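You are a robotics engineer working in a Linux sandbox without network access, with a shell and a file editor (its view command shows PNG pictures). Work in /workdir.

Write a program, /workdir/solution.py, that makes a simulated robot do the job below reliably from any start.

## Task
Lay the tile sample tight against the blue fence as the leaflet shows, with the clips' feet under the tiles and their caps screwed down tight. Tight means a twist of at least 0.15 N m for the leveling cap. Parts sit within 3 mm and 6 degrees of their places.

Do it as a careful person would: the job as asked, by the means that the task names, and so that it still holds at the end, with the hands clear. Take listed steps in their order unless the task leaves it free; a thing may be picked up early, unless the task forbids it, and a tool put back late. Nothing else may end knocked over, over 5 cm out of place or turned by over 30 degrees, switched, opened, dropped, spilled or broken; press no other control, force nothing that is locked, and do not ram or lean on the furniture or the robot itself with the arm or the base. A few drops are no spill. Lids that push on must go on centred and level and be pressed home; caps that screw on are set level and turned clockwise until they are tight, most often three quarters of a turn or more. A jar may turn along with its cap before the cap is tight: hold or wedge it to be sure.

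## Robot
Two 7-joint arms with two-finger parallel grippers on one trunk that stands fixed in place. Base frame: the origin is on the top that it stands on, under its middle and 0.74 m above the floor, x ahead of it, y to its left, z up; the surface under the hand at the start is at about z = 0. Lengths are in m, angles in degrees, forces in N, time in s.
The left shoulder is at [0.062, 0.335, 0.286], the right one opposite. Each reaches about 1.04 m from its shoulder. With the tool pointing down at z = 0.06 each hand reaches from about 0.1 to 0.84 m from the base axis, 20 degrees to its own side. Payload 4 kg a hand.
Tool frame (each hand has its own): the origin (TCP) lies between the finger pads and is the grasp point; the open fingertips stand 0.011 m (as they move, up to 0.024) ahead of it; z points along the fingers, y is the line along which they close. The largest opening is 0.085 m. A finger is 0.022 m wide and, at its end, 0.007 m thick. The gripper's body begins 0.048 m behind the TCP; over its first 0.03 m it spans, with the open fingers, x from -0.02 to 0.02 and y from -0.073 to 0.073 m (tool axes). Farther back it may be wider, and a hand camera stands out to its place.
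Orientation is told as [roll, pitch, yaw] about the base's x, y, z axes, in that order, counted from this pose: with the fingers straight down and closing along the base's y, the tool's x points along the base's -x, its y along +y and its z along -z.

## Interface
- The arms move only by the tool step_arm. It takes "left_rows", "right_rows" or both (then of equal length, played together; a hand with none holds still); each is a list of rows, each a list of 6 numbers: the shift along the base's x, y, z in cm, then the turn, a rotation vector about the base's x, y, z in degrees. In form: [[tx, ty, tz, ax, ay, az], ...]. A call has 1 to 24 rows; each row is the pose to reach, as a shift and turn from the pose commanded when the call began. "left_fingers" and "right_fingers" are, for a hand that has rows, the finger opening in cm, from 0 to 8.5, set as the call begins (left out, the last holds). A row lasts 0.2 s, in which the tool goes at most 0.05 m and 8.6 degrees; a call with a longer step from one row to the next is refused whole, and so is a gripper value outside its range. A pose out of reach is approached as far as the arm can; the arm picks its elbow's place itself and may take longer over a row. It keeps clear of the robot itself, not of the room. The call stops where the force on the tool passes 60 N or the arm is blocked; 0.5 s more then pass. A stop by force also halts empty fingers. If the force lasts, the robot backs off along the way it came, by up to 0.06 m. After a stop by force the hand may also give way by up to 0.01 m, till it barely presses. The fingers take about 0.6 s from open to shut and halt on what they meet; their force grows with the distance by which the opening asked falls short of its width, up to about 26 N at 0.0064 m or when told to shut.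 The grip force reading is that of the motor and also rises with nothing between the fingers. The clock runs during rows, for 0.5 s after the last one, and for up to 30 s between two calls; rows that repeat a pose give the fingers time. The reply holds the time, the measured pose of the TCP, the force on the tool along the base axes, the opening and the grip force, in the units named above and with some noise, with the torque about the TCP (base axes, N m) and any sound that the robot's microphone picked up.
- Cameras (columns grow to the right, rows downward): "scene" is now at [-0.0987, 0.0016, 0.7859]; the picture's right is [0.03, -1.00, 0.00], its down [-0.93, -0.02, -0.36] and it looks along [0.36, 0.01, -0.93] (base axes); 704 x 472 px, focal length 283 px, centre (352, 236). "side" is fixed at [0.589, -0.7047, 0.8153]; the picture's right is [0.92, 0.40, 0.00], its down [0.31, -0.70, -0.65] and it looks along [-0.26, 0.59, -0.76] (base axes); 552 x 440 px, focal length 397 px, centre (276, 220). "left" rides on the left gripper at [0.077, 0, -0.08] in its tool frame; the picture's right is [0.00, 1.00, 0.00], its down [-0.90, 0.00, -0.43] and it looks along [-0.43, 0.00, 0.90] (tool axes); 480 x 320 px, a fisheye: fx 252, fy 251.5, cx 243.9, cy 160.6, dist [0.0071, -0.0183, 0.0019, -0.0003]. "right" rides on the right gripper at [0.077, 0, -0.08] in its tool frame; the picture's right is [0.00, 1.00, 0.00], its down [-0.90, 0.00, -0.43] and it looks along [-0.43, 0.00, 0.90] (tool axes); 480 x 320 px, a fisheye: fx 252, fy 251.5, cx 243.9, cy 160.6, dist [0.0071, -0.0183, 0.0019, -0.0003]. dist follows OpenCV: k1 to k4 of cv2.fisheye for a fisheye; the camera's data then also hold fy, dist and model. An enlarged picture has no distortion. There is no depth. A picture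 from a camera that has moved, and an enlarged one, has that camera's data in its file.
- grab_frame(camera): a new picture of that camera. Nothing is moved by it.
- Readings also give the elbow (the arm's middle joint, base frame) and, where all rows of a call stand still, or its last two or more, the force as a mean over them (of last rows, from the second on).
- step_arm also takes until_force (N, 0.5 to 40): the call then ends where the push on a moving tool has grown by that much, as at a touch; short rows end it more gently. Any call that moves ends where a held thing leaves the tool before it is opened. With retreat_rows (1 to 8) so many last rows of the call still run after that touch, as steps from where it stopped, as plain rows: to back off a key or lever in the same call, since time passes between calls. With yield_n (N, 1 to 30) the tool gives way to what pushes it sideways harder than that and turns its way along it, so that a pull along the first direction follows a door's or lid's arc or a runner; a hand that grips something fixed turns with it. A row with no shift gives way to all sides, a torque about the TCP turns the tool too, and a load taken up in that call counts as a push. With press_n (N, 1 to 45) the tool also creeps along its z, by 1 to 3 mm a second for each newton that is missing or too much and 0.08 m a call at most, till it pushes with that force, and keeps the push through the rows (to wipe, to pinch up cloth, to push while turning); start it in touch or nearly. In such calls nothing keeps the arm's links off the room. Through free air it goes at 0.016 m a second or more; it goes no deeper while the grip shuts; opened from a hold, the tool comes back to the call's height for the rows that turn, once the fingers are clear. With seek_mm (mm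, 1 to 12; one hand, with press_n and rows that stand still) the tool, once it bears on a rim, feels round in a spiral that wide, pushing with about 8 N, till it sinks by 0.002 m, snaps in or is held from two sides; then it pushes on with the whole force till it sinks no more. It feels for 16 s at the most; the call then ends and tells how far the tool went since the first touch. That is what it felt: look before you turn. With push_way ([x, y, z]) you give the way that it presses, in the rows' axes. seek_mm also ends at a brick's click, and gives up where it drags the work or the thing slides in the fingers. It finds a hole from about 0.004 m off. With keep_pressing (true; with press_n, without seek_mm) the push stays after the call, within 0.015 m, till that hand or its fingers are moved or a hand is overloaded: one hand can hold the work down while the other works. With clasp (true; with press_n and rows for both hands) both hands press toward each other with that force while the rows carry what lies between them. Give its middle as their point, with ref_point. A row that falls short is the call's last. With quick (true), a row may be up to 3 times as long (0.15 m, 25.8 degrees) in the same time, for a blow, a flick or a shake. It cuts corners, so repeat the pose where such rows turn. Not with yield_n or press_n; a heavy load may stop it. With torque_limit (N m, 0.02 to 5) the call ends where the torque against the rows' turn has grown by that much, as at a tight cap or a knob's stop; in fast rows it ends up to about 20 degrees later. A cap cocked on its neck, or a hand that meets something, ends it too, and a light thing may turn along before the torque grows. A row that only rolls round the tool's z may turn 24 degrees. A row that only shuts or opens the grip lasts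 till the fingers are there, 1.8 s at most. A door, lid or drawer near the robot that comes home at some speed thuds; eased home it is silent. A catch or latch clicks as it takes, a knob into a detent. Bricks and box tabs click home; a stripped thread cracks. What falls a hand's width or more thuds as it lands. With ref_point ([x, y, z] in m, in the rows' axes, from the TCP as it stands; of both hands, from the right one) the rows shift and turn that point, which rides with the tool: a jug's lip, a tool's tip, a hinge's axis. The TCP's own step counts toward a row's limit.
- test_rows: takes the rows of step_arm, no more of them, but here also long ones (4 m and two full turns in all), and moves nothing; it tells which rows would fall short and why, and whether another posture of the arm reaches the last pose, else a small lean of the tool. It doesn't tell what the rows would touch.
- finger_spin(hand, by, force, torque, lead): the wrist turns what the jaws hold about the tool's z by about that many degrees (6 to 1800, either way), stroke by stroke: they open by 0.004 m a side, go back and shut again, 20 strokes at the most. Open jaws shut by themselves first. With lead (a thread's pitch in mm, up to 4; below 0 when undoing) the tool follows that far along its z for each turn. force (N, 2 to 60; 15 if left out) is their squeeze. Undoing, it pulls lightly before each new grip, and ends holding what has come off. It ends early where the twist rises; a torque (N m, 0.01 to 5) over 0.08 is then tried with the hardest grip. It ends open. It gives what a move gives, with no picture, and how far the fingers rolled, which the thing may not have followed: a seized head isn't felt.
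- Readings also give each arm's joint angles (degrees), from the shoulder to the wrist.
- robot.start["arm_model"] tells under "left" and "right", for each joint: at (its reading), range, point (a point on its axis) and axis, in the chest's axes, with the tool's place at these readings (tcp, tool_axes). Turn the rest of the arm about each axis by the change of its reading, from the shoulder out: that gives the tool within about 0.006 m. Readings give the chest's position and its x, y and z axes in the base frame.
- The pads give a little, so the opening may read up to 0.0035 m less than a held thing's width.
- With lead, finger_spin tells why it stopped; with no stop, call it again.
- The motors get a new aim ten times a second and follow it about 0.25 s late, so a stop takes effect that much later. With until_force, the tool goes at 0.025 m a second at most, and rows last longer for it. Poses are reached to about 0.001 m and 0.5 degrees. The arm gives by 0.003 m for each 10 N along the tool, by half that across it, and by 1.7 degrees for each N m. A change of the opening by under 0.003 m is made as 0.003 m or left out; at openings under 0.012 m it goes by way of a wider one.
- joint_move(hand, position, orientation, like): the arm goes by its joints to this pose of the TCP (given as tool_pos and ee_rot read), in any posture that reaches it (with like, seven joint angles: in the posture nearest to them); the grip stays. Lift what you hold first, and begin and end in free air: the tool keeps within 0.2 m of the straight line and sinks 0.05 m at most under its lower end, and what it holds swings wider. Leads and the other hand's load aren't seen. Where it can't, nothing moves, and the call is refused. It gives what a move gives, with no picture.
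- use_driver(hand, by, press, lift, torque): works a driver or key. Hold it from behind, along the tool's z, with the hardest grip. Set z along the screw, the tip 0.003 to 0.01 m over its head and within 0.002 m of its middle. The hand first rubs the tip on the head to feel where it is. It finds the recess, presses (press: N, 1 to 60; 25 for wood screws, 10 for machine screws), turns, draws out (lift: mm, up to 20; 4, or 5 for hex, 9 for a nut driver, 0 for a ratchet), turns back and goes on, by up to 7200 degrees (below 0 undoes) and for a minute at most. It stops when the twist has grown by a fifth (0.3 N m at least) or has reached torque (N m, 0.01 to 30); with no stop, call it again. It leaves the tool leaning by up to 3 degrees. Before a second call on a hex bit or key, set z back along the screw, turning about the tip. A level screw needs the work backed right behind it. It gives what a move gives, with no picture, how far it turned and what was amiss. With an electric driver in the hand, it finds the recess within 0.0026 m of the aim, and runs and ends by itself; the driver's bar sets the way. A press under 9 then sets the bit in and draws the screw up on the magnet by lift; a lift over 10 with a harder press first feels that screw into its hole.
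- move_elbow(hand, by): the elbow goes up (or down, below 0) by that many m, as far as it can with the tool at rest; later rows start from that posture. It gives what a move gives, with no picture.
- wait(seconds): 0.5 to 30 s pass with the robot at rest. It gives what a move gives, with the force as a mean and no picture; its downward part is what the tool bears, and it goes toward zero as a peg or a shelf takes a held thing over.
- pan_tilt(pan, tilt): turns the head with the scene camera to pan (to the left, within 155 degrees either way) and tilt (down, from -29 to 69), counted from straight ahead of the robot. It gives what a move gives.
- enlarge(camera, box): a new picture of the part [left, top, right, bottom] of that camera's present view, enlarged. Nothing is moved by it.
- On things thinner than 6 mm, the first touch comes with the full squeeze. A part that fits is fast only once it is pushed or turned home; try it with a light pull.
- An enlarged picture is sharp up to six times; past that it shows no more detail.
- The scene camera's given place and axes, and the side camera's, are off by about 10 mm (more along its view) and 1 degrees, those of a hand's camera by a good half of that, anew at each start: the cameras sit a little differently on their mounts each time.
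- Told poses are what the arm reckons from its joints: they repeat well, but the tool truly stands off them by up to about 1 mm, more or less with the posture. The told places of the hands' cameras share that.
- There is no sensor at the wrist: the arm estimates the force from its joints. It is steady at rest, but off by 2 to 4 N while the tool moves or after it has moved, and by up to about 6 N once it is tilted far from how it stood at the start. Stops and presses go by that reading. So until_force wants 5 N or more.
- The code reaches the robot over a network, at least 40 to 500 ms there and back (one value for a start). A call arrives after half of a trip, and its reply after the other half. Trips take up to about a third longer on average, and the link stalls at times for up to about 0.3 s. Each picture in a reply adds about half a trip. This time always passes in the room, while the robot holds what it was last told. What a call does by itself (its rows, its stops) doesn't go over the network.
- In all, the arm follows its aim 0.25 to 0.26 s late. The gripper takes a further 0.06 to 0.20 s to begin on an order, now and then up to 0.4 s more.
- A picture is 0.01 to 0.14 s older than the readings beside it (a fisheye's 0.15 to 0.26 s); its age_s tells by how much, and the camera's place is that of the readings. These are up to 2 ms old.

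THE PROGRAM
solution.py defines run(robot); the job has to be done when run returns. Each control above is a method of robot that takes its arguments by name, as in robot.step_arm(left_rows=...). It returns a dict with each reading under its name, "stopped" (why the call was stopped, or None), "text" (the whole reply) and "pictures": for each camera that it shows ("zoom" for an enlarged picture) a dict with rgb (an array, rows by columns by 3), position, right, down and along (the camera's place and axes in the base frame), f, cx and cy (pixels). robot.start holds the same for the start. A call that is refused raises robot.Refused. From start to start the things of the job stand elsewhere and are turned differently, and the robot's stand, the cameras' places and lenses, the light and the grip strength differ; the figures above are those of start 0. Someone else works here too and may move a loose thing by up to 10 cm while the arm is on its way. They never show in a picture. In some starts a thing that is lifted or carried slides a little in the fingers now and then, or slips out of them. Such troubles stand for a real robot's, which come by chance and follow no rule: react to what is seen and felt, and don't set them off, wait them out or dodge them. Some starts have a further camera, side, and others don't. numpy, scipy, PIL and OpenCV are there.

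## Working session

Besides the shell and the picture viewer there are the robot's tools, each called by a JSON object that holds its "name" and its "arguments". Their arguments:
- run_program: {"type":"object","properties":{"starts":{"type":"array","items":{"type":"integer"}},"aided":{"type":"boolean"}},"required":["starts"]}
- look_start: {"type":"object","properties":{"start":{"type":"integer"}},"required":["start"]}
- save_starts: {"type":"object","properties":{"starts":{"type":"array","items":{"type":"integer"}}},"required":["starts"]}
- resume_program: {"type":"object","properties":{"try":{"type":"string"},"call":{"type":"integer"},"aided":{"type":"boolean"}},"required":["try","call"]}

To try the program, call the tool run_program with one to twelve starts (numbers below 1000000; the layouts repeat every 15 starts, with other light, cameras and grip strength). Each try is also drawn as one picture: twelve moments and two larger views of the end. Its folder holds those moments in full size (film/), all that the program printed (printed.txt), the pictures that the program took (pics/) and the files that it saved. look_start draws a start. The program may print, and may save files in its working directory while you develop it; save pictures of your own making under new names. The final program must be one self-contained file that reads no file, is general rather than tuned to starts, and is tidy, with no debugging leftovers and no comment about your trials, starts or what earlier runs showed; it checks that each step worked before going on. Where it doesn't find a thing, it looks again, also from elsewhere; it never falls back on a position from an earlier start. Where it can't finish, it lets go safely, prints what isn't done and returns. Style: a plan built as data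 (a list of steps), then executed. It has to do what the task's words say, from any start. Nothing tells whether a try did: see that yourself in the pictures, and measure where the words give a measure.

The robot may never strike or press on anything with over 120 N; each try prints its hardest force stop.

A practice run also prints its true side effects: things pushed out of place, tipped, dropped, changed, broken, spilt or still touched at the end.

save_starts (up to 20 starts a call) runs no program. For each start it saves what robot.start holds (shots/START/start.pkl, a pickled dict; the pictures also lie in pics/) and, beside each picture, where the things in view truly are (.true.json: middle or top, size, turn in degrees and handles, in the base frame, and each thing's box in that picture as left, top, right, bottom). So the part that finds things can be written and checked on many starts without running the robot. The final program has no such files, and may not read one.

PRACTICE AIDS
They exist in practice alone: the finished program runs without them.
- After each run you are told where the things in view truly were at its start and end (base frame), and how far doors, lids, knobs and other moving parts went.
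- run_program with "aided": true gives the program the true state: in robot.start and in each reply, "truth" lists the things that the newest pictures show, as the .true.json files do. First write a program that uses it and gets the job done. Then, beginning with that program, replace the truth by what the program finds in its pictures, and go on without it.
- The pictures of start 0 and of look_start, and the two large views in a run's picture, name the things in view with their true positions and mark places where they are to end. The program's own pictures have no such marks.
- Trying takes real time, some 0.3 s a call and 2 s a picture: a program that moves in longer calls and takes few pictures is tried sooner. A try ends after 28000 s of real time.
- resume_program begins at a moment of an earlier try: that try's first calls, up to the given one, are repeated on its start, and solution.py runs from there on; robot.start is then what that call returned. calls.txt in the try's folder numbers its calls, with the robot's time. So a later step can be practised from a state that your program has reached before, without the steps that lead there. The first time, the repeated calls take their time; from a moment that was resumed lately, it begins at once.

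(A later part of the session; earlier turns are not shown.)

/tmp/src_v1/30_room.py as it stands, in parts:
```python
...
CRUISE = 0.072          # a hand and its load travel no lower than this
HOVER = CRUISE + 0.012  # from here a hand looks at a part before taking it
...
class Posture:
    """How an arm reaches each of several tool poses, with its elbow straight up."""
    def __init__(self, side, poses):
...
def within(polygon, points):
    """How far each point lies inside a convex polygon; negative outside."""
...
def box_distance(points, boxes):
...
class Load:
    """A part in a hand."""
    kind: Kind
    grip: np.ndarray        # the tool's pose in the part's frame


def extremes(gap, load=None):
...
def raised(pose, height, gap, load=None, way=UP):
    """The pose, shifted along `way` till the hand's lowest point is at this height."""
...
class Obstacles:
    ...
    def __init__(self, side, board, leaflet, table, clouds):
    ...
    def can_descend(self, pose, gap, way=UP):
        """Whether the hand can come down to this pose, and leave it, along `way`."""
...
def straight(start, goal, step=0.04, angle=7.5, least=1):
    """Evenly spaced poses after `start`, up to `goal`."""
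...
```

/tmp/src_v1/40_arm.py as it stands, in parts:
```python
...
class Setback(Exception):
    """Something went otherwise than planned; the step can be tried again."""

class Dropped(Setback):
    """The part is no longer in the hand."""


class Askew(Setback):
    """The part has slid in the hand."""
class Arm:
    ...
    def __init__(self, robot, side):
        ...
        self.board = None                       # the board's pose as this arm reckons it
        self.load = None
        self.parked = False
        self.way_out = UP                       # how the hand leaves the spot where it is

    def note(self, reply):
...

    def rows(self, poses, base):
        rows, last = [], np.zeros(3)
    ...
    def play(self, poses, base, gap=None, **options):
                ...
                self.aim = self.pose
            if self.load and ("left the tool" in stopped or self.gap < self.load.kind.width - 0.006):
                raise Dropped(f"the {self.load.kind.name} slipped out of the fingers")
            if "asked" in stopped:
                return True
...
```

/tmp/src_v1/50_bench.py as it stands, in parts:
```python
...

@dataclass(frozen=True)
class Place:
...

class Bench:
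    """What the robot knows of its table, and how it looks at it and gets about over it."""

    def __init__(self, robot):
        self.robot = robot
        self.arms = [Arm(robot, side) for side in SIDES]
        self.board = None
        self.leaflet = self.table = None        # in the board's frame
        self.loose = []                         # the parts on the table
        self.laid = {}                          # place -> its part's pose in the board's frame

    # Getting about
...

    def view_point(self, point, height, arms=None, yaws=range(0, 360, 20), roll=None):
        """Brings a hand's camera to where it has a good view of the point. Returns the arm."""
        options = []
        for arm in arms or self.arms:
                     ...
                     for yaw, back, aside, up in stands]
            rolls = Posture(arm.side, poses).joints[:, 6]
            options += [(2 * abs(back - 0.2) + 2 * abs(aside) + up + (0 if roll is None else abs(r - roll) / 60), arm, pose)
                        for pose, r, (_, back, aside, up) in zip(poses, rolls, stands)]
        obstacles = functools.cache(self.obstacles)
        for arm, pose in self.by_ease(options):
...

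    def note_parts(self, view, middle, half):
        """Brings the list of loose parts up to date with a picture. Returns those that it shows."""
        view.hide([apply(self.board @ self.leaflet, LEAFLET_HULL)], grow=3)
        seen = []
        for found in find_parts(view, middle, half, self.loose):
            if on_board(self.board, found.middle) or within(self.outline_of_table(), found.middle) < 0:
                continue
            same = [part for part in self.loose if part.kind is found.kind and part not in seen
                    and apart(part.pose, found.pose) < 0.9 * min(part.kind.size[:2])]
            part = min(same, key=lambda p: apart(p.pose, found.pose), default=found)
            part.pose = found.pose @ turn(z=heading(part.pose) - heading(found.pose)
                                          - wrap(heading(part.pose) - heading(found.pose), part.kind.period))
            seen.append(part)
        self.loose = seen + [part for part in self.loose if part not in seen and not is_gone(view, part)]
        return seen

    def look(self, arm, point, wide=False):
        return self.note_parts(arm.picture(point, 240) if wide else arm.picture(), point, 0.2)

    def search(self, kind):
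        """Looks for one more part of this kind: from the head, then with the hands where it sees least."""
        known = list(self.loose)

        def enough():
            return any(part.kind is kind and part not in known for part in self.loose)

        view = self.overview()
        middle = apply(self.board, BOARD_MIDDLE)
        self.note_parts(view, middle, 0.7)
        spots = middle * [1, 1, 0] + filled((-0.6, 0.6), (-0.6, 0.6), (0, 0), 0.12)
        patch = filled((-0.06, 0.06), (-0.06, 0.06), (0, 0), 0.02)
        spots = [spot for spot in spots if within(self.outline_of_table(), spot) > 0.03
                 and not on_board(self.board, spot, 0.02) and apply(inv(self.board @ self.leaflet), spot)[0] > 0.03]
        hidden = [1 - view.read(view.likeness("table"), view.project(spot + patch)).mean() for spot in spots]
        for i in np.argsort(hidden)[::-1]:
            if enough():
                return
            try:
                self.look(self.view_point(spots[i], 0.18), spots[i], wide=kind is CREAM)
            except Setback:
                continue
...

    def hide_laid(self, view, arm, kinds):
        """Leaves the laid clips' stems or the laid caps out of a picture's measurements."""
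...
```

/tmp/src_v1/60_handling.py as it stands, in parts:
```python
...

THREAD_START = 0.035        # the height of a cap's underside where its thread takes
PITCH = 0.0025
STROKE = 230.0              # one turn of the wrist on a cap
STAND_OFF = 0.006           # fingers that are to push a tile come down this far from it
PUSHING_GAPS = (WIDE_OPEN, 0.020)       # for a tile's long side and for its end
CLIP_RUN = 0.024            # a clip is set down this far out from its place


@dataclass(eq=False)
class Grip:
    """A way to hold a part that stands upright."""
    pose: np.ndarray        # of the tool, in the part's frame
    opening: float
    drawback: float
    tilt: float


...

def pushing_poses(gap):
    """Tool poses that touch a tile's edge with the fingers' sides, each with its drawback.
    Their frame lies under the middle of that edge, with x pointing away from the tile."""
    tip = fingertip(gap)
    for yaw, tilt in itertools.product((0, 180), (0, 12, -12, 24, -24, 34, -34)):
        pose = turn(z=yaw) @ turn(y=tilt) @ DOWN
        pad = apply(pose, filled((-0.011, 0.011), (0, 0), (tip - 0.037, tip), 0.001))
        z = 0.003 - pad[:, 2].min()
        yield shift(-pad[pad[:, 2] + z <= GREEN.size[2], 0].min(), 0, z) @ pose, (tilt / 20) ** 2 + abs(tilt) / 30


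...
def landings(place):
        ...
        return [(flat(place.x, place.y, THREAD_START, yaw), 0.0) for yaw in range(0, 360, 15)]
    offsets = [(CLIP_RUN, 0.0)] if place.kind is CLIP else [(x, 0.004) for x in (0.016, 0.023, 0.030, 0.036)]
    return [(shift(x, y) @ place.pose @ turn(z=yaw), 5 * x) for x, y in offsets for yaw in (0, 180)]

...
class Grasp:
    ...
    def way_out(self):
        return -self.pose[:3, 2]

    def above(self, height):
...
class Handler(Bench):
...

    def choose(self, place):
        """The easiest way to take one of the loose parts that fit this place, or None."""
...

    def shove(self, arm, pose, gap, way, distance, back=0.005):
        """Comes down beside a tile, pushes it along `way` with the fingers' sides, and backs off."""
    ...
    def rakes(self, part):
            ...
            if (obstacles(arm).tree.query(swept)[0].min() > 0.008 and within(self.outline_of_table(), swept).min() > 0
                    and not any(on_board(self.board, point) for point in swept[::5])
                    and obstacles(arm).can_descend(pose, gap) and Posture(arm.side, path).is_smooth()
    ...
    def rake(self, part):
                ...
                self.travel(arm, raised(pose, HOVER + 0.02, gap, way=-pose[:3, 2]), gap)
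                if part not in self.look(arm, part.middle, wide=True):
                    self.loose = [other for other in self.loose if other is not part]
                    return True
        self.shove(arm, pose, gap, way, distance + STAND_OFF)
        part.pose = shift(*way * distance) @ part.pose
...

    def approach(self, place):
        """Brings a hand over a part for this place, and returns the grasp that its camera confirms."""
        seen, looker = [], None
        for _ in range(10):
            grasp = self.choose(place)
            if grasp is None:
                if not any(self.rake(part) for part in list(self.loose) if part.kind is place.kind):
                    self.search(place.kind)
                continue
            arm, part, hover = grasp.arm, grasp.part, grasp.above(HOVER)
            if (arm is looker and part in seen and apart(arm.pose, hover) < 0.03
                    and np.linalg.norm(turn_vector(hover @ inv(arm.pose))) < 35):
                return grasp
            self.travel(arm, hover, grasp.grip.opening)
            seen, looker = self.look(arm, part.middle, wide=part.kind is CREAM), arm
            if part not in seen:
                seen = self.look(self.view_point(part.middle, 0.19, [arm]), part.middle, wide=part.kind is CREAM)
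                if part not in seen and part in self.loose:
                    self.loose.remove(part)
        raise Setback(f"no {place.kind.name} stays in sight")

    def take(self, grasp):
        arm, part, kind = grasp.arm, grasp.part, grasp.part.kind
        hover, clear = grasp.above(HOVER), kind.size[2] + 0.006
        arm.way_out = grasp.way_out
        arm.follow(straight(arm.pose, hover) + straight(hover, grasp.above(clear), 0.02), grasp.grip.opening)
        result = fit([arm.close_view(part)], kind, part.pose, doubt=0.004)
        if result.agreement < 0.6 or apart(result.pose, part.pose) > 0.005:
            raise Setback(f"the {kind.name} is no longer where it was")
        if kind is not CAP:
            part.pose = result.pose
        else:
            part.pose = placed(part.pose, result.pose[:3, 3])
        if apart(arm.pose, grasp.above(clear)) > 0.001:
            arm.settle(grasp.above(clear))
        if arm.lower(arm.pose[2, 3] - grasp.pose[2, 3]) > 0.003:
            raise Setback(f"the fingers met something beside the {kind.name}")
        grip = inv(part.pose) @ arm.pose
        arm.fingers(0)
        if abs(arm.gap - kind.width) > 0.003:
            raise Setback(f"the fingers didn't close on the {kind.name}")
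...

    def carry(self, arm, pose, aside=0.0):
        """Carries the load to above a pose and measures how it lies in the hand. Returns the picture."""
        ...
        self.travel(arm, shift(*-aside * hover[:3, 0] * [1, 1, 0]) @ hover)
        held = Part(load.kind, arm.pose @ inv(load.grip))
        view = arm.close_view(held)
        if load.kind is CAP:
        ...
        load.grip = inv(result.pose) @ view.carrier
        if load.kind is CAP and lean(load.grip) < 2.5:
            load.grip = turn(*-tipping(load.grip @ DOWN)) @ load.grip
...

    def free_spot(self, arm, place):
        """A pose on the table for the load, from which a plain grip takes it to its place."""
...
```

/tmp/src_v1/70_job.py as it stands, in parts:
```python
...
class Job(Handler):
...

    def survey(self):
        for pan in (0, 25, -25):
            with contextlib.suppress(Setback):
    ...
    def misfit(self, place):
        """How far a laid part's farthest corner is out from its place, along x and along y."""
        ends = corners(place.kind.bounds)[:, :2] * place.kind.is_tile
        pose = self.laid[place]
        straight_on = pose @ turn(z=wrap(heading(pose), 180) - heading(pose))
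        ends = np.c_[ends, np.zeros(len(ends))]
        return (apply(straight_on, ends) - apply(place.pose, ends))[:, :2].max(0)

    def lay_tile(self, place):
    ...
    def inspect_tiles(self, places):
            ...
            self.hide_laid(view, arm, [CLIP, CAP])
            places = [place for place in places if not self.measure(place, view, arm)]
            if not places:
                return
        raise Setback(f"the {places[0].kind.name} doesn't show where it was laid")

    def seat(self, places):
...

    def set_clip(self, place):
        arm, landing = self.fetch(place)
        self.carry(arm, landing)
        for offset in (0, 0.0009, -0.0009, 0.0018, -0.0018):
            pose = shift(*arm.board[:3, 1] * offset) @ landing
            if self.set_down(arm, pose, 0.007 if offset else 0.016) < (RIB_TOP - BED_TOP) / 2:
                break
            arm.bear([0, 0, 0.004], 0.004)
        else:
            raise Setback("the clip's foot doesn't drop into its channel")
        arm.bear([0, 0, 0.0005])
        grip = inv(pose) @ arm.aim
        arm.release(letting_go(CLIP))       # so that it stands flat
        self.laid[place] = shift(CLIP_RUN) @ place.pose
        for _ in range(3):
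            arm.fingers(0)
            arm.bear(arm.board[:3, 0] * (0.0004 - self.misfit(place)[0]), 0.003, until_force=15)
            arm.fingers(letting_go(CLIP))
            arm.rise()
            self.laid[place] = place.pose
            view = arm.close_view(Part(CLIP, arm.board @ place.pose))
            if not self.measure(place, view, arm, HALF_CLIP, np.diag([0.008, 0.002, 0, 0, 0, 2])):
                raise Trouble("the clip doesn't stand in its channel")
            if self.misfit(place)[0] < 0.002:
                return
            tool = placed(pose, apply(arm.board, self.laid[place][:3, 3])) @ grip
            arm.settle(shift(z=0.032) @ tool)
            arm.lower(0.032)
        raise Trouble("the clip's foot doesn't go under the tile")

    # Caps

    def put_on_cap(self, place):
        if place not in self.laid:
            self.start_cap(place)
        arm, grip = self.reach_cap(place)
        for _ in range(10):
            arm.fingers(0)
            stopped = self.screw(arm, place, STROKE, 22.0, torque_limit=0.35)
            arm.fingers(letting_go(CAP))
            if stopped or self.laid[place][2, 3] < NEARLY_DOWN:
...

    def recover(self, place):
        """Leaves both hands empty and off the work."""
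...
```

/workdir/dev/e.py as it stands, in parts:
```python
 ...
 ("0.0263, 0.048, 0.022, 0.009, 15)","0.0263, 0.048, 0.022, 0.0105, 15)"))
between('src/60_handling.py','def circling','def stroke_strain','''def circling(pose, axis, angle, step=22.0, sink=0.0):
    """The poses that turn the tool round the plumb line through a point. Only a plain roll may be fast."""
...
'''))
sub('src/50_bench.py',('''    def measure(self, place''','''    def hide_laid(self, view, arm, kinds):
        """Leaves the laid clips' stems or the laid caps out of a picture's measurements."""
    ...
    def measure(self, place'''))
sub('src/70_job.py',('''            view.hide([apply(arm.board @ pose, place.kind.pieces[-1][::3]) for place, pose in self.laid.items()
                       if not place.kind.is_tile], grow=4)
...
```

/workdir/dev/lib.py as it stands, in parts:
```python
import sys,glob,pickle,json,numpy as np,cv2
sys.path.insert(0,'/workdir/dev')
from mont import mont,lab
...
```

```bash
cd /workdir && cat > /tmp/e4.py <<'EOF'
import sys; sys.path.insert(0,'/workdir/dev')
from sub import *
sub('src/30_room.py',
("""    grip: np.ndarray        # the tool's pose in the part's frame
""","""    grip: np.ndarray        # the tool's pose in the part's frame
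    width: float
"""))
sub('src/40_arm.py',
('''class Dropped(Setback):
    """The part is no longer in the hand."""


''',''),
("""        self.load = None
        self.parked = False
        self.way_out""","""        self.load = None
        self.dropped = None                     # a part that slipped out, about where it did
        self.parked = False
        self.way_out"""),
("""            if self.load and ("left the tool" in stopped or self.gap < self.load.kind.width - 0.006):
                raise Dropped(f"the {self.load.kind.name} slipped out of the fingers")
""","""            if self.load and ("left the tool" in stopped or self.gap < 0.7 * self.load.width):
                self.dropped, self.load = self.held(), None
                raise Setback(f"the {self.dropped.kind.name} slipped out of the fingers")
"""),
("""    def rows(self, poses, base):""","""    def held(self):
        return Part(self.load.kind, self.pose @ inv(self.load.grip))

    def rows(self, poses, base):"""))
between('src/50_bench.py','@dataclass(frozen=True)','class Bench:','''def on_board(board, points, margin=0.0):
    """Whether any of the points is over the bed."""
    low, high = np.transpose(BED)
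    points = apply(inv(board), points)[..., :2]
    return ((points > low - margin) & (points < high + margin)).all(-1).any()


def offsets(place, pose):
    """How far each corner of a part in this pose is out from its place, along x and along y."""
    ends = corners(place.kind.bounds) * place.kind.is_tile
    return (apply(aligned(pose, 180), ends) - apply(place.pose, ends))[:, :2]


def as_laid(place, pose):
    """The pose set level, if a part in it only needs pushing or screwing to be at this place; else None."""
    kind, middle = place.kind, apply(pose, place.kind.middle)
    z = middle[2] - kind.middle[2]
    level = flat(*middle[:2], z if kind is CAP else place.z, wrap(heading(pose), kind.period))
    low, high = offsets(place, level).min(0), offsets(place, level).max(0)
    if kind is CAP:
        fits = np.hypot(*high) < 0.004 and z < THREAD_START + 0.004
    elif kind is CLIP:
        fits = -0.003 < high[0] < 0.035 and abs(high[1]) < 0.003 and abs(z - place.z) < 0.002
    else:
        fits = low.min() > -0.0025 and high[0] < 0.07 and high[1] < 0.15 and abs(z - place.z) < 0.0022
    return level if fits and abs(heading(level)) < (12 if kind is CLIP else 25) and pose[2, 2] > 0.99 else None


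''')
sub('src/50_bench.py',
("""        self.loose = []                         # the parts on the table
        self.laid = {}                          # place -> its part's pose in the board's frame
""",'''        self.loose = []                         # the parts that are yet to be laid
        self.laid = {}                          # place -> its part's pose in the board's frame
        self.missing = []                       # parts to look for, in the poses last known

    def parts(self, board):
        return self.loose + [Part(place.kind, board @ pose) for place, pose in self.laid.items()]

    def count(self, kind):
        return sum(part.kind is kind for part in self.parts(self.board))

    def next_place(self, kind):
        return min((place for place in PLACES if place.kind is kind), key=lambda place: place in self.laid)

    def lose(self, thing, complaint):
        """Gives up what is known of a loose part, or of the part at a place. Returns the setback to raise."""
        if thing in self.laid:
            thing = Part(thing.kind, self.board @ self.laid.pop(thing))
        self.loose = [part for part in self.loose if part is not thing]
        self.missing.append(thing)
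        return Setback(f"the {thing.kind.name} {complaint}")
'''),
("""    def view_point(self, point, height, arms=None, yaws=range(0, 360, 20), roll=None):
        \"\"\"Brings a hand's camera to where it has a good view of the point. Returns the arm.\"\"\"
""","""    def view_point(self, point, height, arms=None, yaws=range(0, 360, 20), roll=None, unlike=()):
        \"\"\"Brings a hand's camera to where it has a good view of the point. Returns the arm.\"\"\"
"""),
("""            rolls = Posture(arm.side, poses).joints[:, 6]
            options += [(2 * abs(back - 0.2) + 2 * abs(aside) + up + (0 if roll is None else abs(r - roll) / 60), arm, pose)
                        for pose, r, (_, back, aside, up) in zip(poses, rolls, stands)]
""","""            _, back, aside, up = np.transpose(stands)
            drawbacks = 2 * abs(back - 0.2) + 2 * abs(aside) + up
            if roll is not None:
                drawbacks += abs(Posture(arm.side, poses).joints[:, 6] - roll) / 60
            for view in unlike:
                distances = np.linalg.norm((poses @ arm.camera)[:, :2, 3] - view.origin[:2], axis=1)
                drawbacks += 4 * ramp(-distances, -0.16, 0.0)
            options += [(drawback, arm, pose) for drawback, pose in zip(drawbacks, poses)]
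"""))
between('src/50_bench.py','    def note_parts(','    def hide_laid(','''    def note_parts(self, view, middle, half):
        """Brings the list of standing parts up to date with a picture. Returns those that it shows."""
        view.hide([apply(self.board @ self.leaflet, LEAFLET_HULL)], grow=3)
        standing = [part for part in self.loose if part.stands]
        view = view.without(part for part in self.loose if not part.stands)
        seen = []
        for found in find_parts(view, middle, half, standing):
            if on_board(self.board, found.cloud, -0.008) or within(self.outline_of_table(), found.middle) < 0:
                continue
            same = [part for part in standing if part.kind is found.kind and part not in seen
                    and apart(part.pose, found.pose) < 0.9 * min(part.kind.size[:2])]
            part = min(same, key=lambda p: apart(p.pose, found.pose), default=found)
            part.pose = aligned(found.pose, part.kind.period, heading(part.pose))
            seen.append(part)
        self.loose = seen + [part for part in self.loose if part not in seen and not is_gone(view, part)]
        return seen

    def look(self, arm, part):
        """Looks at the parts round a standing one. Returns those that show."""
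        view = arm.picture(part.middle, 240) if part.kind is CREAM else arm.picture()
        return self.note_parts(view, part.middle, 0.2)

    def strange_spots(self, view, kind):
        """Where a picture shows a kind's colour that none of the known parts accounts for, the largest first."""
        view = view.without(part for part in self.parts(self.board) if part.kind is kind)
        spots = sorted(colour_spots(view, kind, 0.020), key=lambda spot: -spot[1])
        return [point for point, area in spots if 0.15 < area / np.prod(kind.size[:2]) < 4
                and within(self.outline_of_table(), point) > 0]

    def examine(self, kind, point):
        """Looks at a spot from three sides, and notes the part that lies there, however it does."""
        arms, views = self.arms, []
        for _ in range(3):
            arms = [self.view_point(point, 0.14 if kind.is_tile else 0.11, arms, unlike=views)]
            view = arms[0].picture() if kind.is_tile else arms[0].picture(point, 105)
            view.hide([apply(self.board @ self.leaflet, LEAFLET_HULL)])
            views.append(view.without(p for p in self.parts(arms[0].board) if p.kind is kind or not p.kind.is_tile))
        result = locate(views, kind, point)
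        if result.agreement < 0.55 or result.in_sight < 0.25:
            return
        free = [place for place in PLACES if place not in self.laid]
        for place in (p for p in free if p.kind is kind and (p is free[0] or kind is CAP)):
            pose = as_laid(place, inv(arms[0].board) @ result.pose)
            if pose is not None:
                self.laid[place] = pose
                return
        part = Part(kind, result.pose)
        if part.pose[2, 2] > 0.99 and part.middle[2] < kind.middle[2] + 0.0025:
            part.pose = fit(views, kind, flat(*part.middle[:2], 0, heading(part.pose)), doubt=0.003).pose
        self.loose.append(part)

    def take_stock(self, point):
        """Finds out anew how the parts round a point lie."""
        def in_plain_sight(part):
            return (np.linalg.norm(part.middle - point) < 0.12
                    and view.read(view.clear, view.project(part.cloud)).mean() > 0.8)

        view = self.view_point(point, 0.19).picture()
        known = list(self.loose)
        seen = self.note_parts(view, point, 0.25)
        self.loose = [part for part in self.loose if part in known and (part in seen or not in_plain_sight(part))]
        for kind in KINDS:
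            for spot in self.strange_spots(view, kind):
                if (np.linalg.norm(spot - point) < 0.22 and (self.count(kind) < NEEDED[kind] or not kind.is_tile)
                        and any(np.linalg.norm(spot - s) < 0.01 for s in self.strange_spots(view, kind))):
                    self.examine(kind, spot)

    def likely_spots(self, kind, near):
        """Yields the spots to search for a part: near a point, where the head sees its colour, and where
        the head sees least."""
        yield from near
        view = self.overview()
        middle = apply(self.board, BOARD_MIDDLE)
        self.note_parts(view, middle, 0.7)
        yield from self.strange_spots(view, kind)[:4]
        spots = middle * [1, 1, 0] + filled((-0.6, 0.6), (-0.6, 0.6), (0, 0), 0.15)
        patch = filled((-0.07, 0.07), (-0.07, 0.07), (0, 0), 0.02)
        yield from sorted((spot for spot in spots if within(self.outline_of_table(), spot) > 0.02
                           and apply(inv(self.board @ self.leaflet), spot)[0] > 0.03),
                          key=lambda spot: view.read(view.likeness("table"), view.project(spot + patch)).mean())

    def search(self, kind, wanted, near=()):
        """Looks till so many parts of a kind are known. It has to find one at least."""
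        before = self.count(kind)
        for spot in self.likely_spots(kind, near):
            if self.count(kind) < wanted or any(spot is point for point in near):
                with contextlib.suppress(Setback):
                    self.take_stock(spot)
            if self.count(kind) >= wanted:
                return
        if self.count(kind) <= before:
            raise Trouble(f"no {kind.name} is to be found where a hand can take it")

''')
# ---------------- handling
sub('src/60_handling.py',
("""THREAD_START = 0.035        # the height of a cap's underside where its thread takes
PITCH = 0.0025
""",""),
("""CLIP_RUN = 0.024            # a clip is set down this far out from its place
""","""CLIP_RUN = 0.024            # a clip is set down this far out from its place
LYING = 100.0               # how far a clip or cap on its side is tipped
SAFE_LEAN = {CLIP: 14.0, CAP: 25.0}     # let go at this lean, it rights itself
MOST_LEAN = 48.0            # of the tool, as it sets a part down

# Where a toppled part can be pinched: a point, the width there, and whether along the part's axis.
HOLDS = {CLIP: [*(((0, 0, z), CLIP.width, False) for z in (0.024, 0.030, 0.036)),
                *(((x, 0, 0.00115), 0.0023, True) for x in (-0.018, 0.018))],
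         CAP: [*(((0, 0, z), CAP.width, False) for z in (0.018, 0.022)),
               ((0, 0, 0.002), 0.0352, False), ((0, 0, 0.014), 0.028, True)]}
"""))
between('src/60_handling.py','''    """A way to hold a part that stands upright."""''','def pushing_poses','''    """A way to hold a part."""
    pose: np.ndarray        # of the tool, in the part's frame
    width: float
    opening: float
    drawback: float


def slant(grip):
    """The angle between the tool's pose on a part and a plain grip from above."""
    return np.degrees(np.arccos(np.clip(-grip[..., 2, 2], -1, 1)))


def leaning_pad(gap, tilt):
    """The tool's pose, leaning about the line of closing, and points on a finger's pad in that pose."""
    pose, tip = turn(y=tilt) @ DOWN, fingertip(gap)
    return pose, apply(pose, filled((-0.011, 0.011), (0, 0), (tip - 0.037, tip), 0.001))


def grip_pose(kind, yaw, tilt, offset=0.0):
    """The tool's pose that brings the pads onto an upright part."""
    pose, pad = leaning_pad(kind.width, tilt)
    z = max(kind.grip_height - pad[:, 2].mean(), kind.collar - pad[:, 2].min())
    touching = pad[pad[:, 2] + z < kind.size[2]]
    return turn(z=yaw) @ shift(offset - touching[:, 0].mean(), 0, z) @ pose


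def upright_grips(kind):
    tilts = (0, 12, -12, 24, -24, 34, -34, 44, -44)
    if kind.is_tile:
        ways = itertools.product((90, -90), tilts, (0, 0.015, -0.015, 0.03, -0.03), (0, 0.009))
    else:
        ways = itertools.product(range(0, 360, 15), tilts, [0], (0, 0.009))
    return [Grip(grip_pose(kind, yaw, tilt, offset), kind.width, kind.opening - narrower,
                 (tilt / 25) ** 2 + abs(tilt) / 40 + 30 * abs(offset) + 50 * narrower
                 + 0.4 * abs(np.sin(np.radians(yaw))) * (kind is CLIP))
            for yaw, tilt, offset, narrower in ways]


GRIPS = {kind: upright_grips(kind) for kind in KINDS}


def toppled_grips(part):
    """Yields the grips on a clip or cap that lies on its side or its head, with the promise of each."""
    kind, axis, on_head = part.kind, part.pose[:3, 2], part.pose[2, 2] < -0.8
    for (point, width, lengthwise), tilt in itertools.product(HOLDS[kind], range(-56, 57, 8)):
        if on_head:
            lines = [] if lengthwise else apply(placed(part.pose, 0), lathe((1.0, 0.0), sides=12))
        else:
            lines = np.outer([1, -1], axis if lengthwise else np.cross(UP, axis))
        pose, pad = leaning_pad(width, tilt)
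        for closing, depth in itertools.product(lines, (0.010, 0.0055, 0.003)):
            z = -depth - pad[:, 2].min()
            frame = shift(*apply(part.pose, point))
            frame[:3, :3] = Rotation.align_vectors([closing, UP], [[0, 1, 0], UP], [1e6, 1])[0].as_matrix()
            grip = inv(part.pose) @ frame @ shift(-pad[abs(pad[:, 2] + z) < 0.001, 0].mean(), 0, z) @ pose
            points = apply(inv(grip), np.vstack([kind.hull, kind.cloud]))
            if box_distance(points[abs(points[:, 1]) > width / 2 + 0.0015], hand_boxes(width)).min(initial=1) < 0.002:
                continue
            rest = max(0.0, slant(grip) - SAFE_LEAN[kind])
            onward = (rest / 25) ** 2 if rest < MOST_LEAN - 3 else 12 + ((slant(grip) - LYING) / 25) ** 2
            for room in (0.020, 0.011) if abs(slant(grip) - LYING) < MOST_LEAN - 3 or slant(grip) < LYING else ():
                yield Grip(grip, width, width + room, (tilt / 25) ** 2 + onward + 0.004 / depth + 0.01 / room)


def grips_on(part):
    if part.stands:
        return GRIPS[part.kind]
    if part.kind.is_tile or part.pose[2, 2] > 0.8:
        return [replace(grip, pose=shift(z=up) @ grip.pose, drawback=grip.drawback + 300 * up)
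                for grip in GRIPS[part.kind] for up in (0.0, 0.0025, 0.005)]
    return list(toppled_grips(part))


def rests(load):
    """Yields the ways to set a load down on the table, the best first: upright, leaning, on its side."""
    about = np.cross(-load.grip[:3, 2], UP)
    for angle in [0.0] if load.kind.is_tile else [0.0, SAFE_LEAN[load.kind] / 2, SAFE_LEAN[load.kind], LYING]:
        pose = turn(*about / max(np.linalg.norm(about), 1e-9) * angle)
        if abs(slant(load.grip) - angle) < MOST_LEAN or angle == 0 and load.kind.is_tile:
            yield shift(z=-apply(pose, load.kind.hull)[:, 2].min()) @ pose


''')
sub('src/60_handling.py',
("""    tip = fingertip(gap)
    for yaw, tilt in itertools.product((0, 180), (0, 12, -12, 24, -24, 34, -34)):
        pose = turn(z=yaw) @ turn(y=tilt) @ DOWN
        pad = apply(pose, filled((-0.011, 0.011), (0, 0), (tip - 0.037, tip), 0.001))
        z = 0.003 - pad[:, 2].min()
        yield shift(-pad[pad[:, 2] + z <= GREEN.size[2], 0].min(), 0, z) @ pose, (tilt / 20) ** 2 + abs(tilt) / 30
""","""    for yaw, tilt in itertools.product((0, 180), (0, 12, -12, 24, -24, 34, -34)):
        pose, pad = leaning_pad(gap, tilt)
        pose, pad = turn(z=yaw) @ pose, apply(turn(z=yaw), pad)
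        z = 0.003 - pad[:, 2].min()
        yield shift(-pad[pad[:, 2] + z <= GREEN.size[2], 0].min(), 0, z) @ pose, (tilt / 20) ** 2 + abs(tilt) / 30
"""),
("""        return -self.pose[:3, 2]
""","""        return -self.pose[:3, 2] if self.part.stands else UP
"""),
("""    offsets = [(CLIP_RUN, 0.0)] if place.kind is CLIP else [(x, 0.004) for x in (0.016, 0.023, 0.030, 0.036)]
    return [(shift(x, y) @ place.pose @ turn(z=yaw), 5 * x) for x, y in offsets for yaw in (0, 180)]""",
"""    shifts = [(CLIP_RUN, 0.0)] if place.kind is CLIP else [(x, 0.004) for x in (0.016, 0.023, 0.030, 0.036)]
    return [(shift(x, y) @ place.pose @ turn(z=yaw), 5 * x) for x, y in shifts for yaw in (0, 180)]"""),
("and not any(on_board(self.board, point) for point in swept[::5])","and not on_board(self.board, swept)"),
("""                if part not in self.look(arm, part.middle, wide=True):
                    self.loose = [other for other in self.loose if other is not part]
                    return True
""","""                if part not in self.look(arm, part):
                    raise self.lose(part, "is no longer where it was")
"""))
between('src/60_handling.py','    def choose(','    def shove(','''    def choose(self, parts, place=None):
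        """The easiest way to take one of these parts, or None. One that brings it to the place comes first."""
        options = []
        for part in parts:
            grips = grips_on(part)
            poses, drawbacks = np.reshape([g.pose for g in grips], (-1, 4, 4)), [g.drawback for g in grips]
            for arm in self.arms if grips else []:
                costs = self.effort(arm, part.pose @ poses) + drawbacks
                options += [(cost + 3.5, Grasp(arm, part, grip, False)) for cost, grip in zip(costs, grips)]
                if place:
                    costs += self.landing_costs(arm, place, poses).min(1)
                    options += [(cost, Grasp(arm, part, grip, True)) for cost, grip in zip(costs, grips)
                                if slant(grip.pose) < (13 if part.kind is CAP else 25)]
        obstacles = functools.cache(lambda arm, part: self.obstacles(arm, [part]))
        can_land = functools.cache(lambda arm, grip: self.landing(arm, place, grip.pose) is not None)
        for _, grasp in sorted((o for o in options if np.isfinite(o[0])), key=lambda option: option[0]):
            if (obstacles(grasp.arm, grasp.part).can_descend(grasp.pose, grasp.grip.opening, grasp.way_out)
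                    and (not grasp.direct or can_land(grasp.arm, grasp.grip))):
                return grasp
        return None

''')
between('src/60_handling.py','    def approach(','    def carry(','''    def approach(self, place):
        """Brings a hand over a part for this place, and returns the grasp that its camera confirms."""
        kind, seen, looker = place.kind, [], None
        for _ in range(10):
            if place in self.laid:
                raise Setback(f"the {kind.name} is at its place already")
            parts = [part for part in self.loose if part.kind is kind and part.stands]
            grasp = self.choose(parts, place)
            if grasp is None:
                if not (self.tidy() or any(self.rake(part) for part in parts)):
                    self.search(kind, self.count(kind) + 1)
                continue
            arm, part, hover = grasp.arm, grasp.part, grasp.above(HOVER)
            if (arm is looker and part in seen and apart(arm.pose, hover) < 0.03
                    and np.linalg.norm(turn_vector(hover @ inv(arm.pose))) < 35):
                return grasp
            self.travel(arm, hover, grasp.grip.opening)
            seen, looker = self.look(arm, part), arm
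            if part not in seen:
                self.loose = [other for other in self.loose if other is not part]
                self.take_stock(part.middle)
        raise Setback(f"no {kind.name} stays in sight")

    def take(self, grasp):
        """Looks at a part once more from just above it, grips it and lifts it."""
        arm, part, kind, grip = grasp.arm, grasp.part, grasp.part.kind, grasp.grip
        hover, clear = grasp.above(HOVER), min(HOVER, part.cloud[:, 2].max() + 0.006)
        arm.way_out = grasp.way_out
        arm.follow(straight(arm.pose, hover) + straight(hover, grasp.above(clear), 0.02), grip.opening)
        view = arm.close_view(part).without(p for p in self.parts(arm.board) if p.kind is kind and p is not part)
        result = fit([view], kind, part.pose, doubt=0.004)
        if result.agreement < (0.6 if part.stands else 0.45) or apart(result.pose, part.pose) > 0.005:
            raise self.lose(part, "is no longer where it was")
        part.pose = placed(part.pose, result.pose[:3, 3]) if kind is CAP and lean(part.pose) < 30 else result.pose
        if apart(arm.pose, grasp.above(clear)) > 0.001:
            arm.settle(grasp.above(clear))
        if arm.lower(arm.pose[2, 3] - grasp.pose[2, 3]) > 0.003:
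            raise self.lose(part, "has something beside it that the fingers met")
        hold = inv(part.pose) @ arm.pose
        arm.fingers(0)
        if abs(arm.gap - grip.width) > min(0.003, grip.width / 2):
            raise self.lose(part, "isn't between the fingers as it should be")
        closing = hold[:3, 1]       # along this line the fingers have centred it
        arm.load = Load(kind, shift(*closing * (closing @ (grip.pose - hold)[:3, 3])) @ hold, arm.gap)
        self.loose.remove(part)
        arm.rise()

    def fetch(self, place):
        """Takes a part in a grip that can bring it to this place. Returns the arm and the landing."""
        for _ in range(3):
            grasp = self.approach(place)
            self.take(grasp)
            landing = self.landing(grasp.arm, place, grasp.arm.load.grip) if grasp.direct else None
            if landing is not None:
                return grasp.arm, landing
            self.put_aside(grasp.arm)
        raise Setback(f"no grip brings the {place.kind.name} to its place")

''')
sub('src/60_handling.py',("        held = Part(load.kind, arm.pose @ inv(load.grip))\n","        held = arm.held()\n"),
("if load.kind is CAP and lean(load.grip) < 2.5:","if load.kind is CAP and slant(load.grip) < 2.5:"))
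between('src/60_handling.py','    def free_spot(',None,'''    def free_spots(self, arm, rest):
        """Yields poses on the table for the load, resting in this way, in which it is easy to take again."""
        kind, grip, place = arm.load.kind, arm.load.grip, self.next_place(arm.load.kind)
        if lean(rest) < 45:
            plain = [g for g in GRIPS[kind] if g.drawback < 0.01][::12 if kind is CAP else 1]
            takers = [(other, g.pose, g.opening) for other in self.arms for g in plain
                      if self.landing(other, place, g.pose) is not None]
        else:
            best = sorted(toppled_grips(Part(kind, rest)), key=lambda g: g.drawback)[:12]
            takers = [(other, rest @ g.pose, g.opening) for other in self.arms for g in best]
        points = [p for p in filled((0.08, 0.60), (-0.52, 0.52), (0, 0), 0.04)
                  if within(self.outline_of_table(), p) > 0.07 + kind.size[1] / 2 and not on_board(self.board, p, 0.03)]
        spots = np.array([flat(*p, yaw) for p in points for yaw in range(0, 360, 30)])
        onward = [Posture(other.side, spots @ pose).strain + 0.3 * (other is not arm) for other, pose, _ in takers]
        costs = self.effort(arm, spots @ rest @ grip) + np.min(onward, axis=0, initial=9.0)
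        obstacles = {other: self.obstacles(other) for other in self.arms}
        for spot in spots[np.argsort(costs)[:np.isfinite(costs).sum()]]:
            cloud = apply(spot @ rest, kind.cloud)
            if (obstacles[arm].tree.query(cloud)[0].min() > 0.025 and not on_board(self.board, cloud, 0.015)
                    and obstacles[arm].can_descend(shift(z=0.002) @ spot @ rest @ grip, arm.gap + 0.018)
                    and (not takers or any(obstacles[other].can_descend(spot @ pose, opening + 0.01)
                                           for other, pose, opening in takers))):
                yield spot @ rest

    def put_aside(self, arm):
        """Sets the load down on a free spot of the table, upright if the grip allows it."""
        load, sure = arm.load, True
        for _ in range(3):
            spot = next((spot for rest in rests(load) for spot in self.free_spots(arm, rest)), None)
            if spot is None:
                raise Trouble(f"there is no free spot for the {load.kind.name}")
            before = load.grip
            try:
                self.carry(arm, spot)
            except Askew:
                sure = False
            if np.linalg.norm(turn_vector(load.grip @ inv(before))) < 4:
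                break
        sure &= abs(self.set_down(arm, spot, 0.025)) < 0.004
        arm.release(min(0.085, arm.gap + 0.018))
        if sure and spot[2, 2] > 0.9999:
            self.loose.append(Part(load.kind, spot))
            return arm.rise()
        self.missing.append(Part(load.kind, spot))
        arm.rise()
        self.find_missing()

    def find_missing(self):
        while self.missing:
            part = self.missing[-1]
            self.search(part.kind, NEEDED[part.kind], [part.middle * [1, 1, 0]])
            self.missing.pop()

    def tidy(self):
        """Takes the parts that lie toppled or on something, and stands them on the table. True if it took any."""
        for turns in range(8):
            strays = sorted((part for part in self.loose if not part.stands), key=lambda part: -part.middle[2])
            grasp = next(filter(None, (self.choose([part]) for part in strays)), None)
            if grasp is None:
                return turns > 0
            self.travel(grasp.arm, grasp.above(HOVER), grasp.grip.opening)
            self.take(grasp)
            self.put_aside(grasp.arm)
        raise Setback("a part doesn't come to stand")
''')
# ---------------- job
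sub('src/70_job.py',
("""    def survey(self):
""","""    def __init__(self, robot):
        super().__init__(robot)
        self.done = []          # the steps that are done and still hold

    def survey(self):
"""),
("""        ends = corners(place.kind.bounds)[:, :2] * place.kind.is_tile
        pose = self.laid[place]
        straight_on = pose @ turn(z=wrap(heading(pose), 180) - heading(pose))
        ends = np.c_[ends, np.zeros(len(ends))]
        return (apply(straight_on, ends) - apply(place.pose, ends))[:, :2].max(0)
""","""        return offsets(place, self.laid[place]).max(0)
"""),
("""            places = [place for place in places if not self.measure(place, view, arm)]
            if not places:
                return
        raise Setback(f"the {places[0].kind.name} doesn't show where it was laid")
""","""            places = [p for p in places if not self.measure(p, view, arm) or self.misfit(p).min() < -TOLERANCE]
            if not places:
                return
        raise self.lose(places[0], "doesn't show where it was laid")
"""))
between('src/70_job.py','    def set_clip(','    # Caps','''    def set_clip(self, place):
        if any(tile.x > place.x and abs(tile.y - place.y) < tile.kind.size[1] / 2 for tile in self.tiles()):
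            return      # tiles on both sides hold it in its place
        if place not in self.laid:
            self.slide_clip(self.stand_clip(place), place)
        for _ in range(3):
            arm, grip = self.inspect_clip(place)
            if self.misfit(place)[0] < 0.002:
                return
            arm.settle(shift(z=0.032) @ arm.board @ self.laid[place] @ grip)
            if arm.lower(0.032) > 0.004:
                raise Setback("the fingers came down on the clip")
            self.slide_clip(arm, place)
        raise Setback("the clip's foot doesn't go under the tile")

    def stand_clip(self, place):
        """Stands a clip in its channel, short of the tile. Returns the arm, whose open fingers are round it."""
        arm, landing = self.fetch(place)
        self.carry(arm, landing)
        for offset in (0, 0.0009, -0.0009, 0.0018, -0.0018):
            pose = shift(*arm.board[:3, 1] * offset) @ landing
            if self.set_down(arm, pose, 0.007 if offset else 0.016) < (RIB_TOP - BED_TOP) / 2:
                arm.bear([0, 0, 0.0005])
                arm.release(letting_go(CLIP))       # so that it stands flat
                self.laid[place] = shift(CLIP_RUN) @ place.pose
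                return arm
            arm.bear([0, 0, 0.004], 0.004)
        raise Setback("the clip's foot doesn't drop into its channel")

    def slide_clip(self, arm, place):
        arm.fingers(0)
        arm.bear(arm.board[:3, 0] * (0.0004 - self.misfit(place)[0]), 0.003, until_force=15)
        self.laid[place] = place.pose
        arm.fingers(letting_go(CLIP))
        arm.rise()

    def inspect_clip(self, place):
        """Measures how a clip stands in its channel, from where a hand could grip it. Returns arm and grip."""
        options = [(grip.drawback, arm, arm.board @ self.laid[place] @ grip.pose, grip.pose)
                   for arm in self.arms for grip in GRIPS[CLIP] if abs(grip.pose[1, 1]) > 0.99]
        obstacles, gap = functools.cache(lambda arm: self.obstacles(arm, [place])), letting_go(CLIP)
        for arm, pose, grip in self.by_ease(options):
            if obstacles(arm).can_descend(pose, gap):
                self.travel(arm, raised(pose, CRUISE, gap), gap)
                view = arm.close_view(Part(CLIP, arm.board @ self.laid[place]))
                if not self.measure(place, view, arm, HALF_CLIP, np.diag([0.005, 0.005, 0, 0, 0, 2])):
                    raise self.lose(place, "doesn't stand where it was put")
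                return arm, grip
        raise Setback("no hand can get at the clip")

''')
between('src/70_job.py','    def recover(',None,'''    def recover(self):
        """Leaves both hands empty and off the work, and puts right what has fallen."""
        self.let_go()
        if any(on_board(self.board, part.cloud, 0.1) for part in self.missing):
            self.done = [step for step in self.done if step.place is None or step.place.kind is CAP]
        self.find_missing()
        self.tidy()

    def let_go(self):
        for arm in self.arms:
            if arm.dropped:
                self.missing.append(arm.dropped)
                arm.dropped = None
            arm.aim = arm.pose
            if arm.load:
                arm.rise()
                self.put_aside(arm)
            elif not arm.parked:
                arm.fingers(min(0.085, arm.gap + 0.01))
                arm.rise()


''')
open('/workdir/src/80_run.py','w').write('''# ------------------------------------------------------------------------------------- the plan

@dataclass(eq=False)
class Step:
    text: str
    action: object
    place: Place = None


PLAN = [
    Step("look over the table", Job.survey),
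    *(Step("lay a green tile against the fence", Job.lay_tile, place) for place in FIRST_ROW),
    *(Step("slide a clip under the first row", Job.set_clip, place) for place in FIRST_CLIPS),
    *(Step("lay the cream tile", Job.lay_tile, place) for place in MIDDLE_ROW),
    *(Step("slide a clip under the cream tile", Job.set_clip, place) for place in LAST_CLIPS),
    *(Step("lay a green tile in the last row", Job.lay_tile, place) for place in LAST_ROW),
    *(Step("put on a cap and run it down", Job.put_on_cap, place) for place in CAPS),
    *(Step("screw a cap tight", Job.tighten, place) for place in CAPS),
    Step("check the sample and clear the hands", Job.finish),
]
MOST_SETBACKS = 8       # in one step


def steps_left(job):
    return [step for step in PLAN if step not in job.done]


def carry_out(job, step):
    step.action(job, *[step.place] * (step.place is not None))
    job.done.append(step)


def work(job):
    """Does the steps in their order. After a setback it puts things right, which may undo earlier steps."""
    setbacks, upset = collections.Counter(), False
    while steps_left(job):
        step = steps_left(job)[0]
        try:
            if upset:
                job.recover()
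                upset = False
            else:
                carry_out(job, step)
        except (Setback, job.robot.Refused) as setback:
            print(f"Setback in \\"{step.text}\\": {setback}.")
            setbacks[step] += 1
            upset = True
            if setbacks[step] > MOST_SETBACKS:
                raise Trouble("it went wrong too often") from setback


def run(robot):
    job = Job(robot)
    try:
        work(job)
        print("The sample is laid and its caps are tight.")
    except Trouble as trouble:
        print(f"Giving up: {trouble}.")
        print("Not done: " + "; ".join(step.text for step in steps_left(job)) + ".")
        with contextlib.suppress(Trouble, Setback, robot.Refused):
            job.let_go()
            for arm in job.arms:
                job.park(arm)
''')
EOF
python3 /tmp/e4.py && ./build.sh final && python3 -m pyflakes solution.py; grep -n "\.tilt\|Dropped\|put_aside(\|look(" solution.py
```

```text
1450:    def look(self, arm, part):
1785:                if part not in self.look(arm, part):
1809:            seen, looker = self.look(arm, part), arm
1847:            self.put_aside(grasp.arm)
1905:    def put_aside(self, arm):
1943:            self.put_aside(grasp.arm)
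2225:                self.put_aside(arm)
python3.13: No module named pyflakes
```

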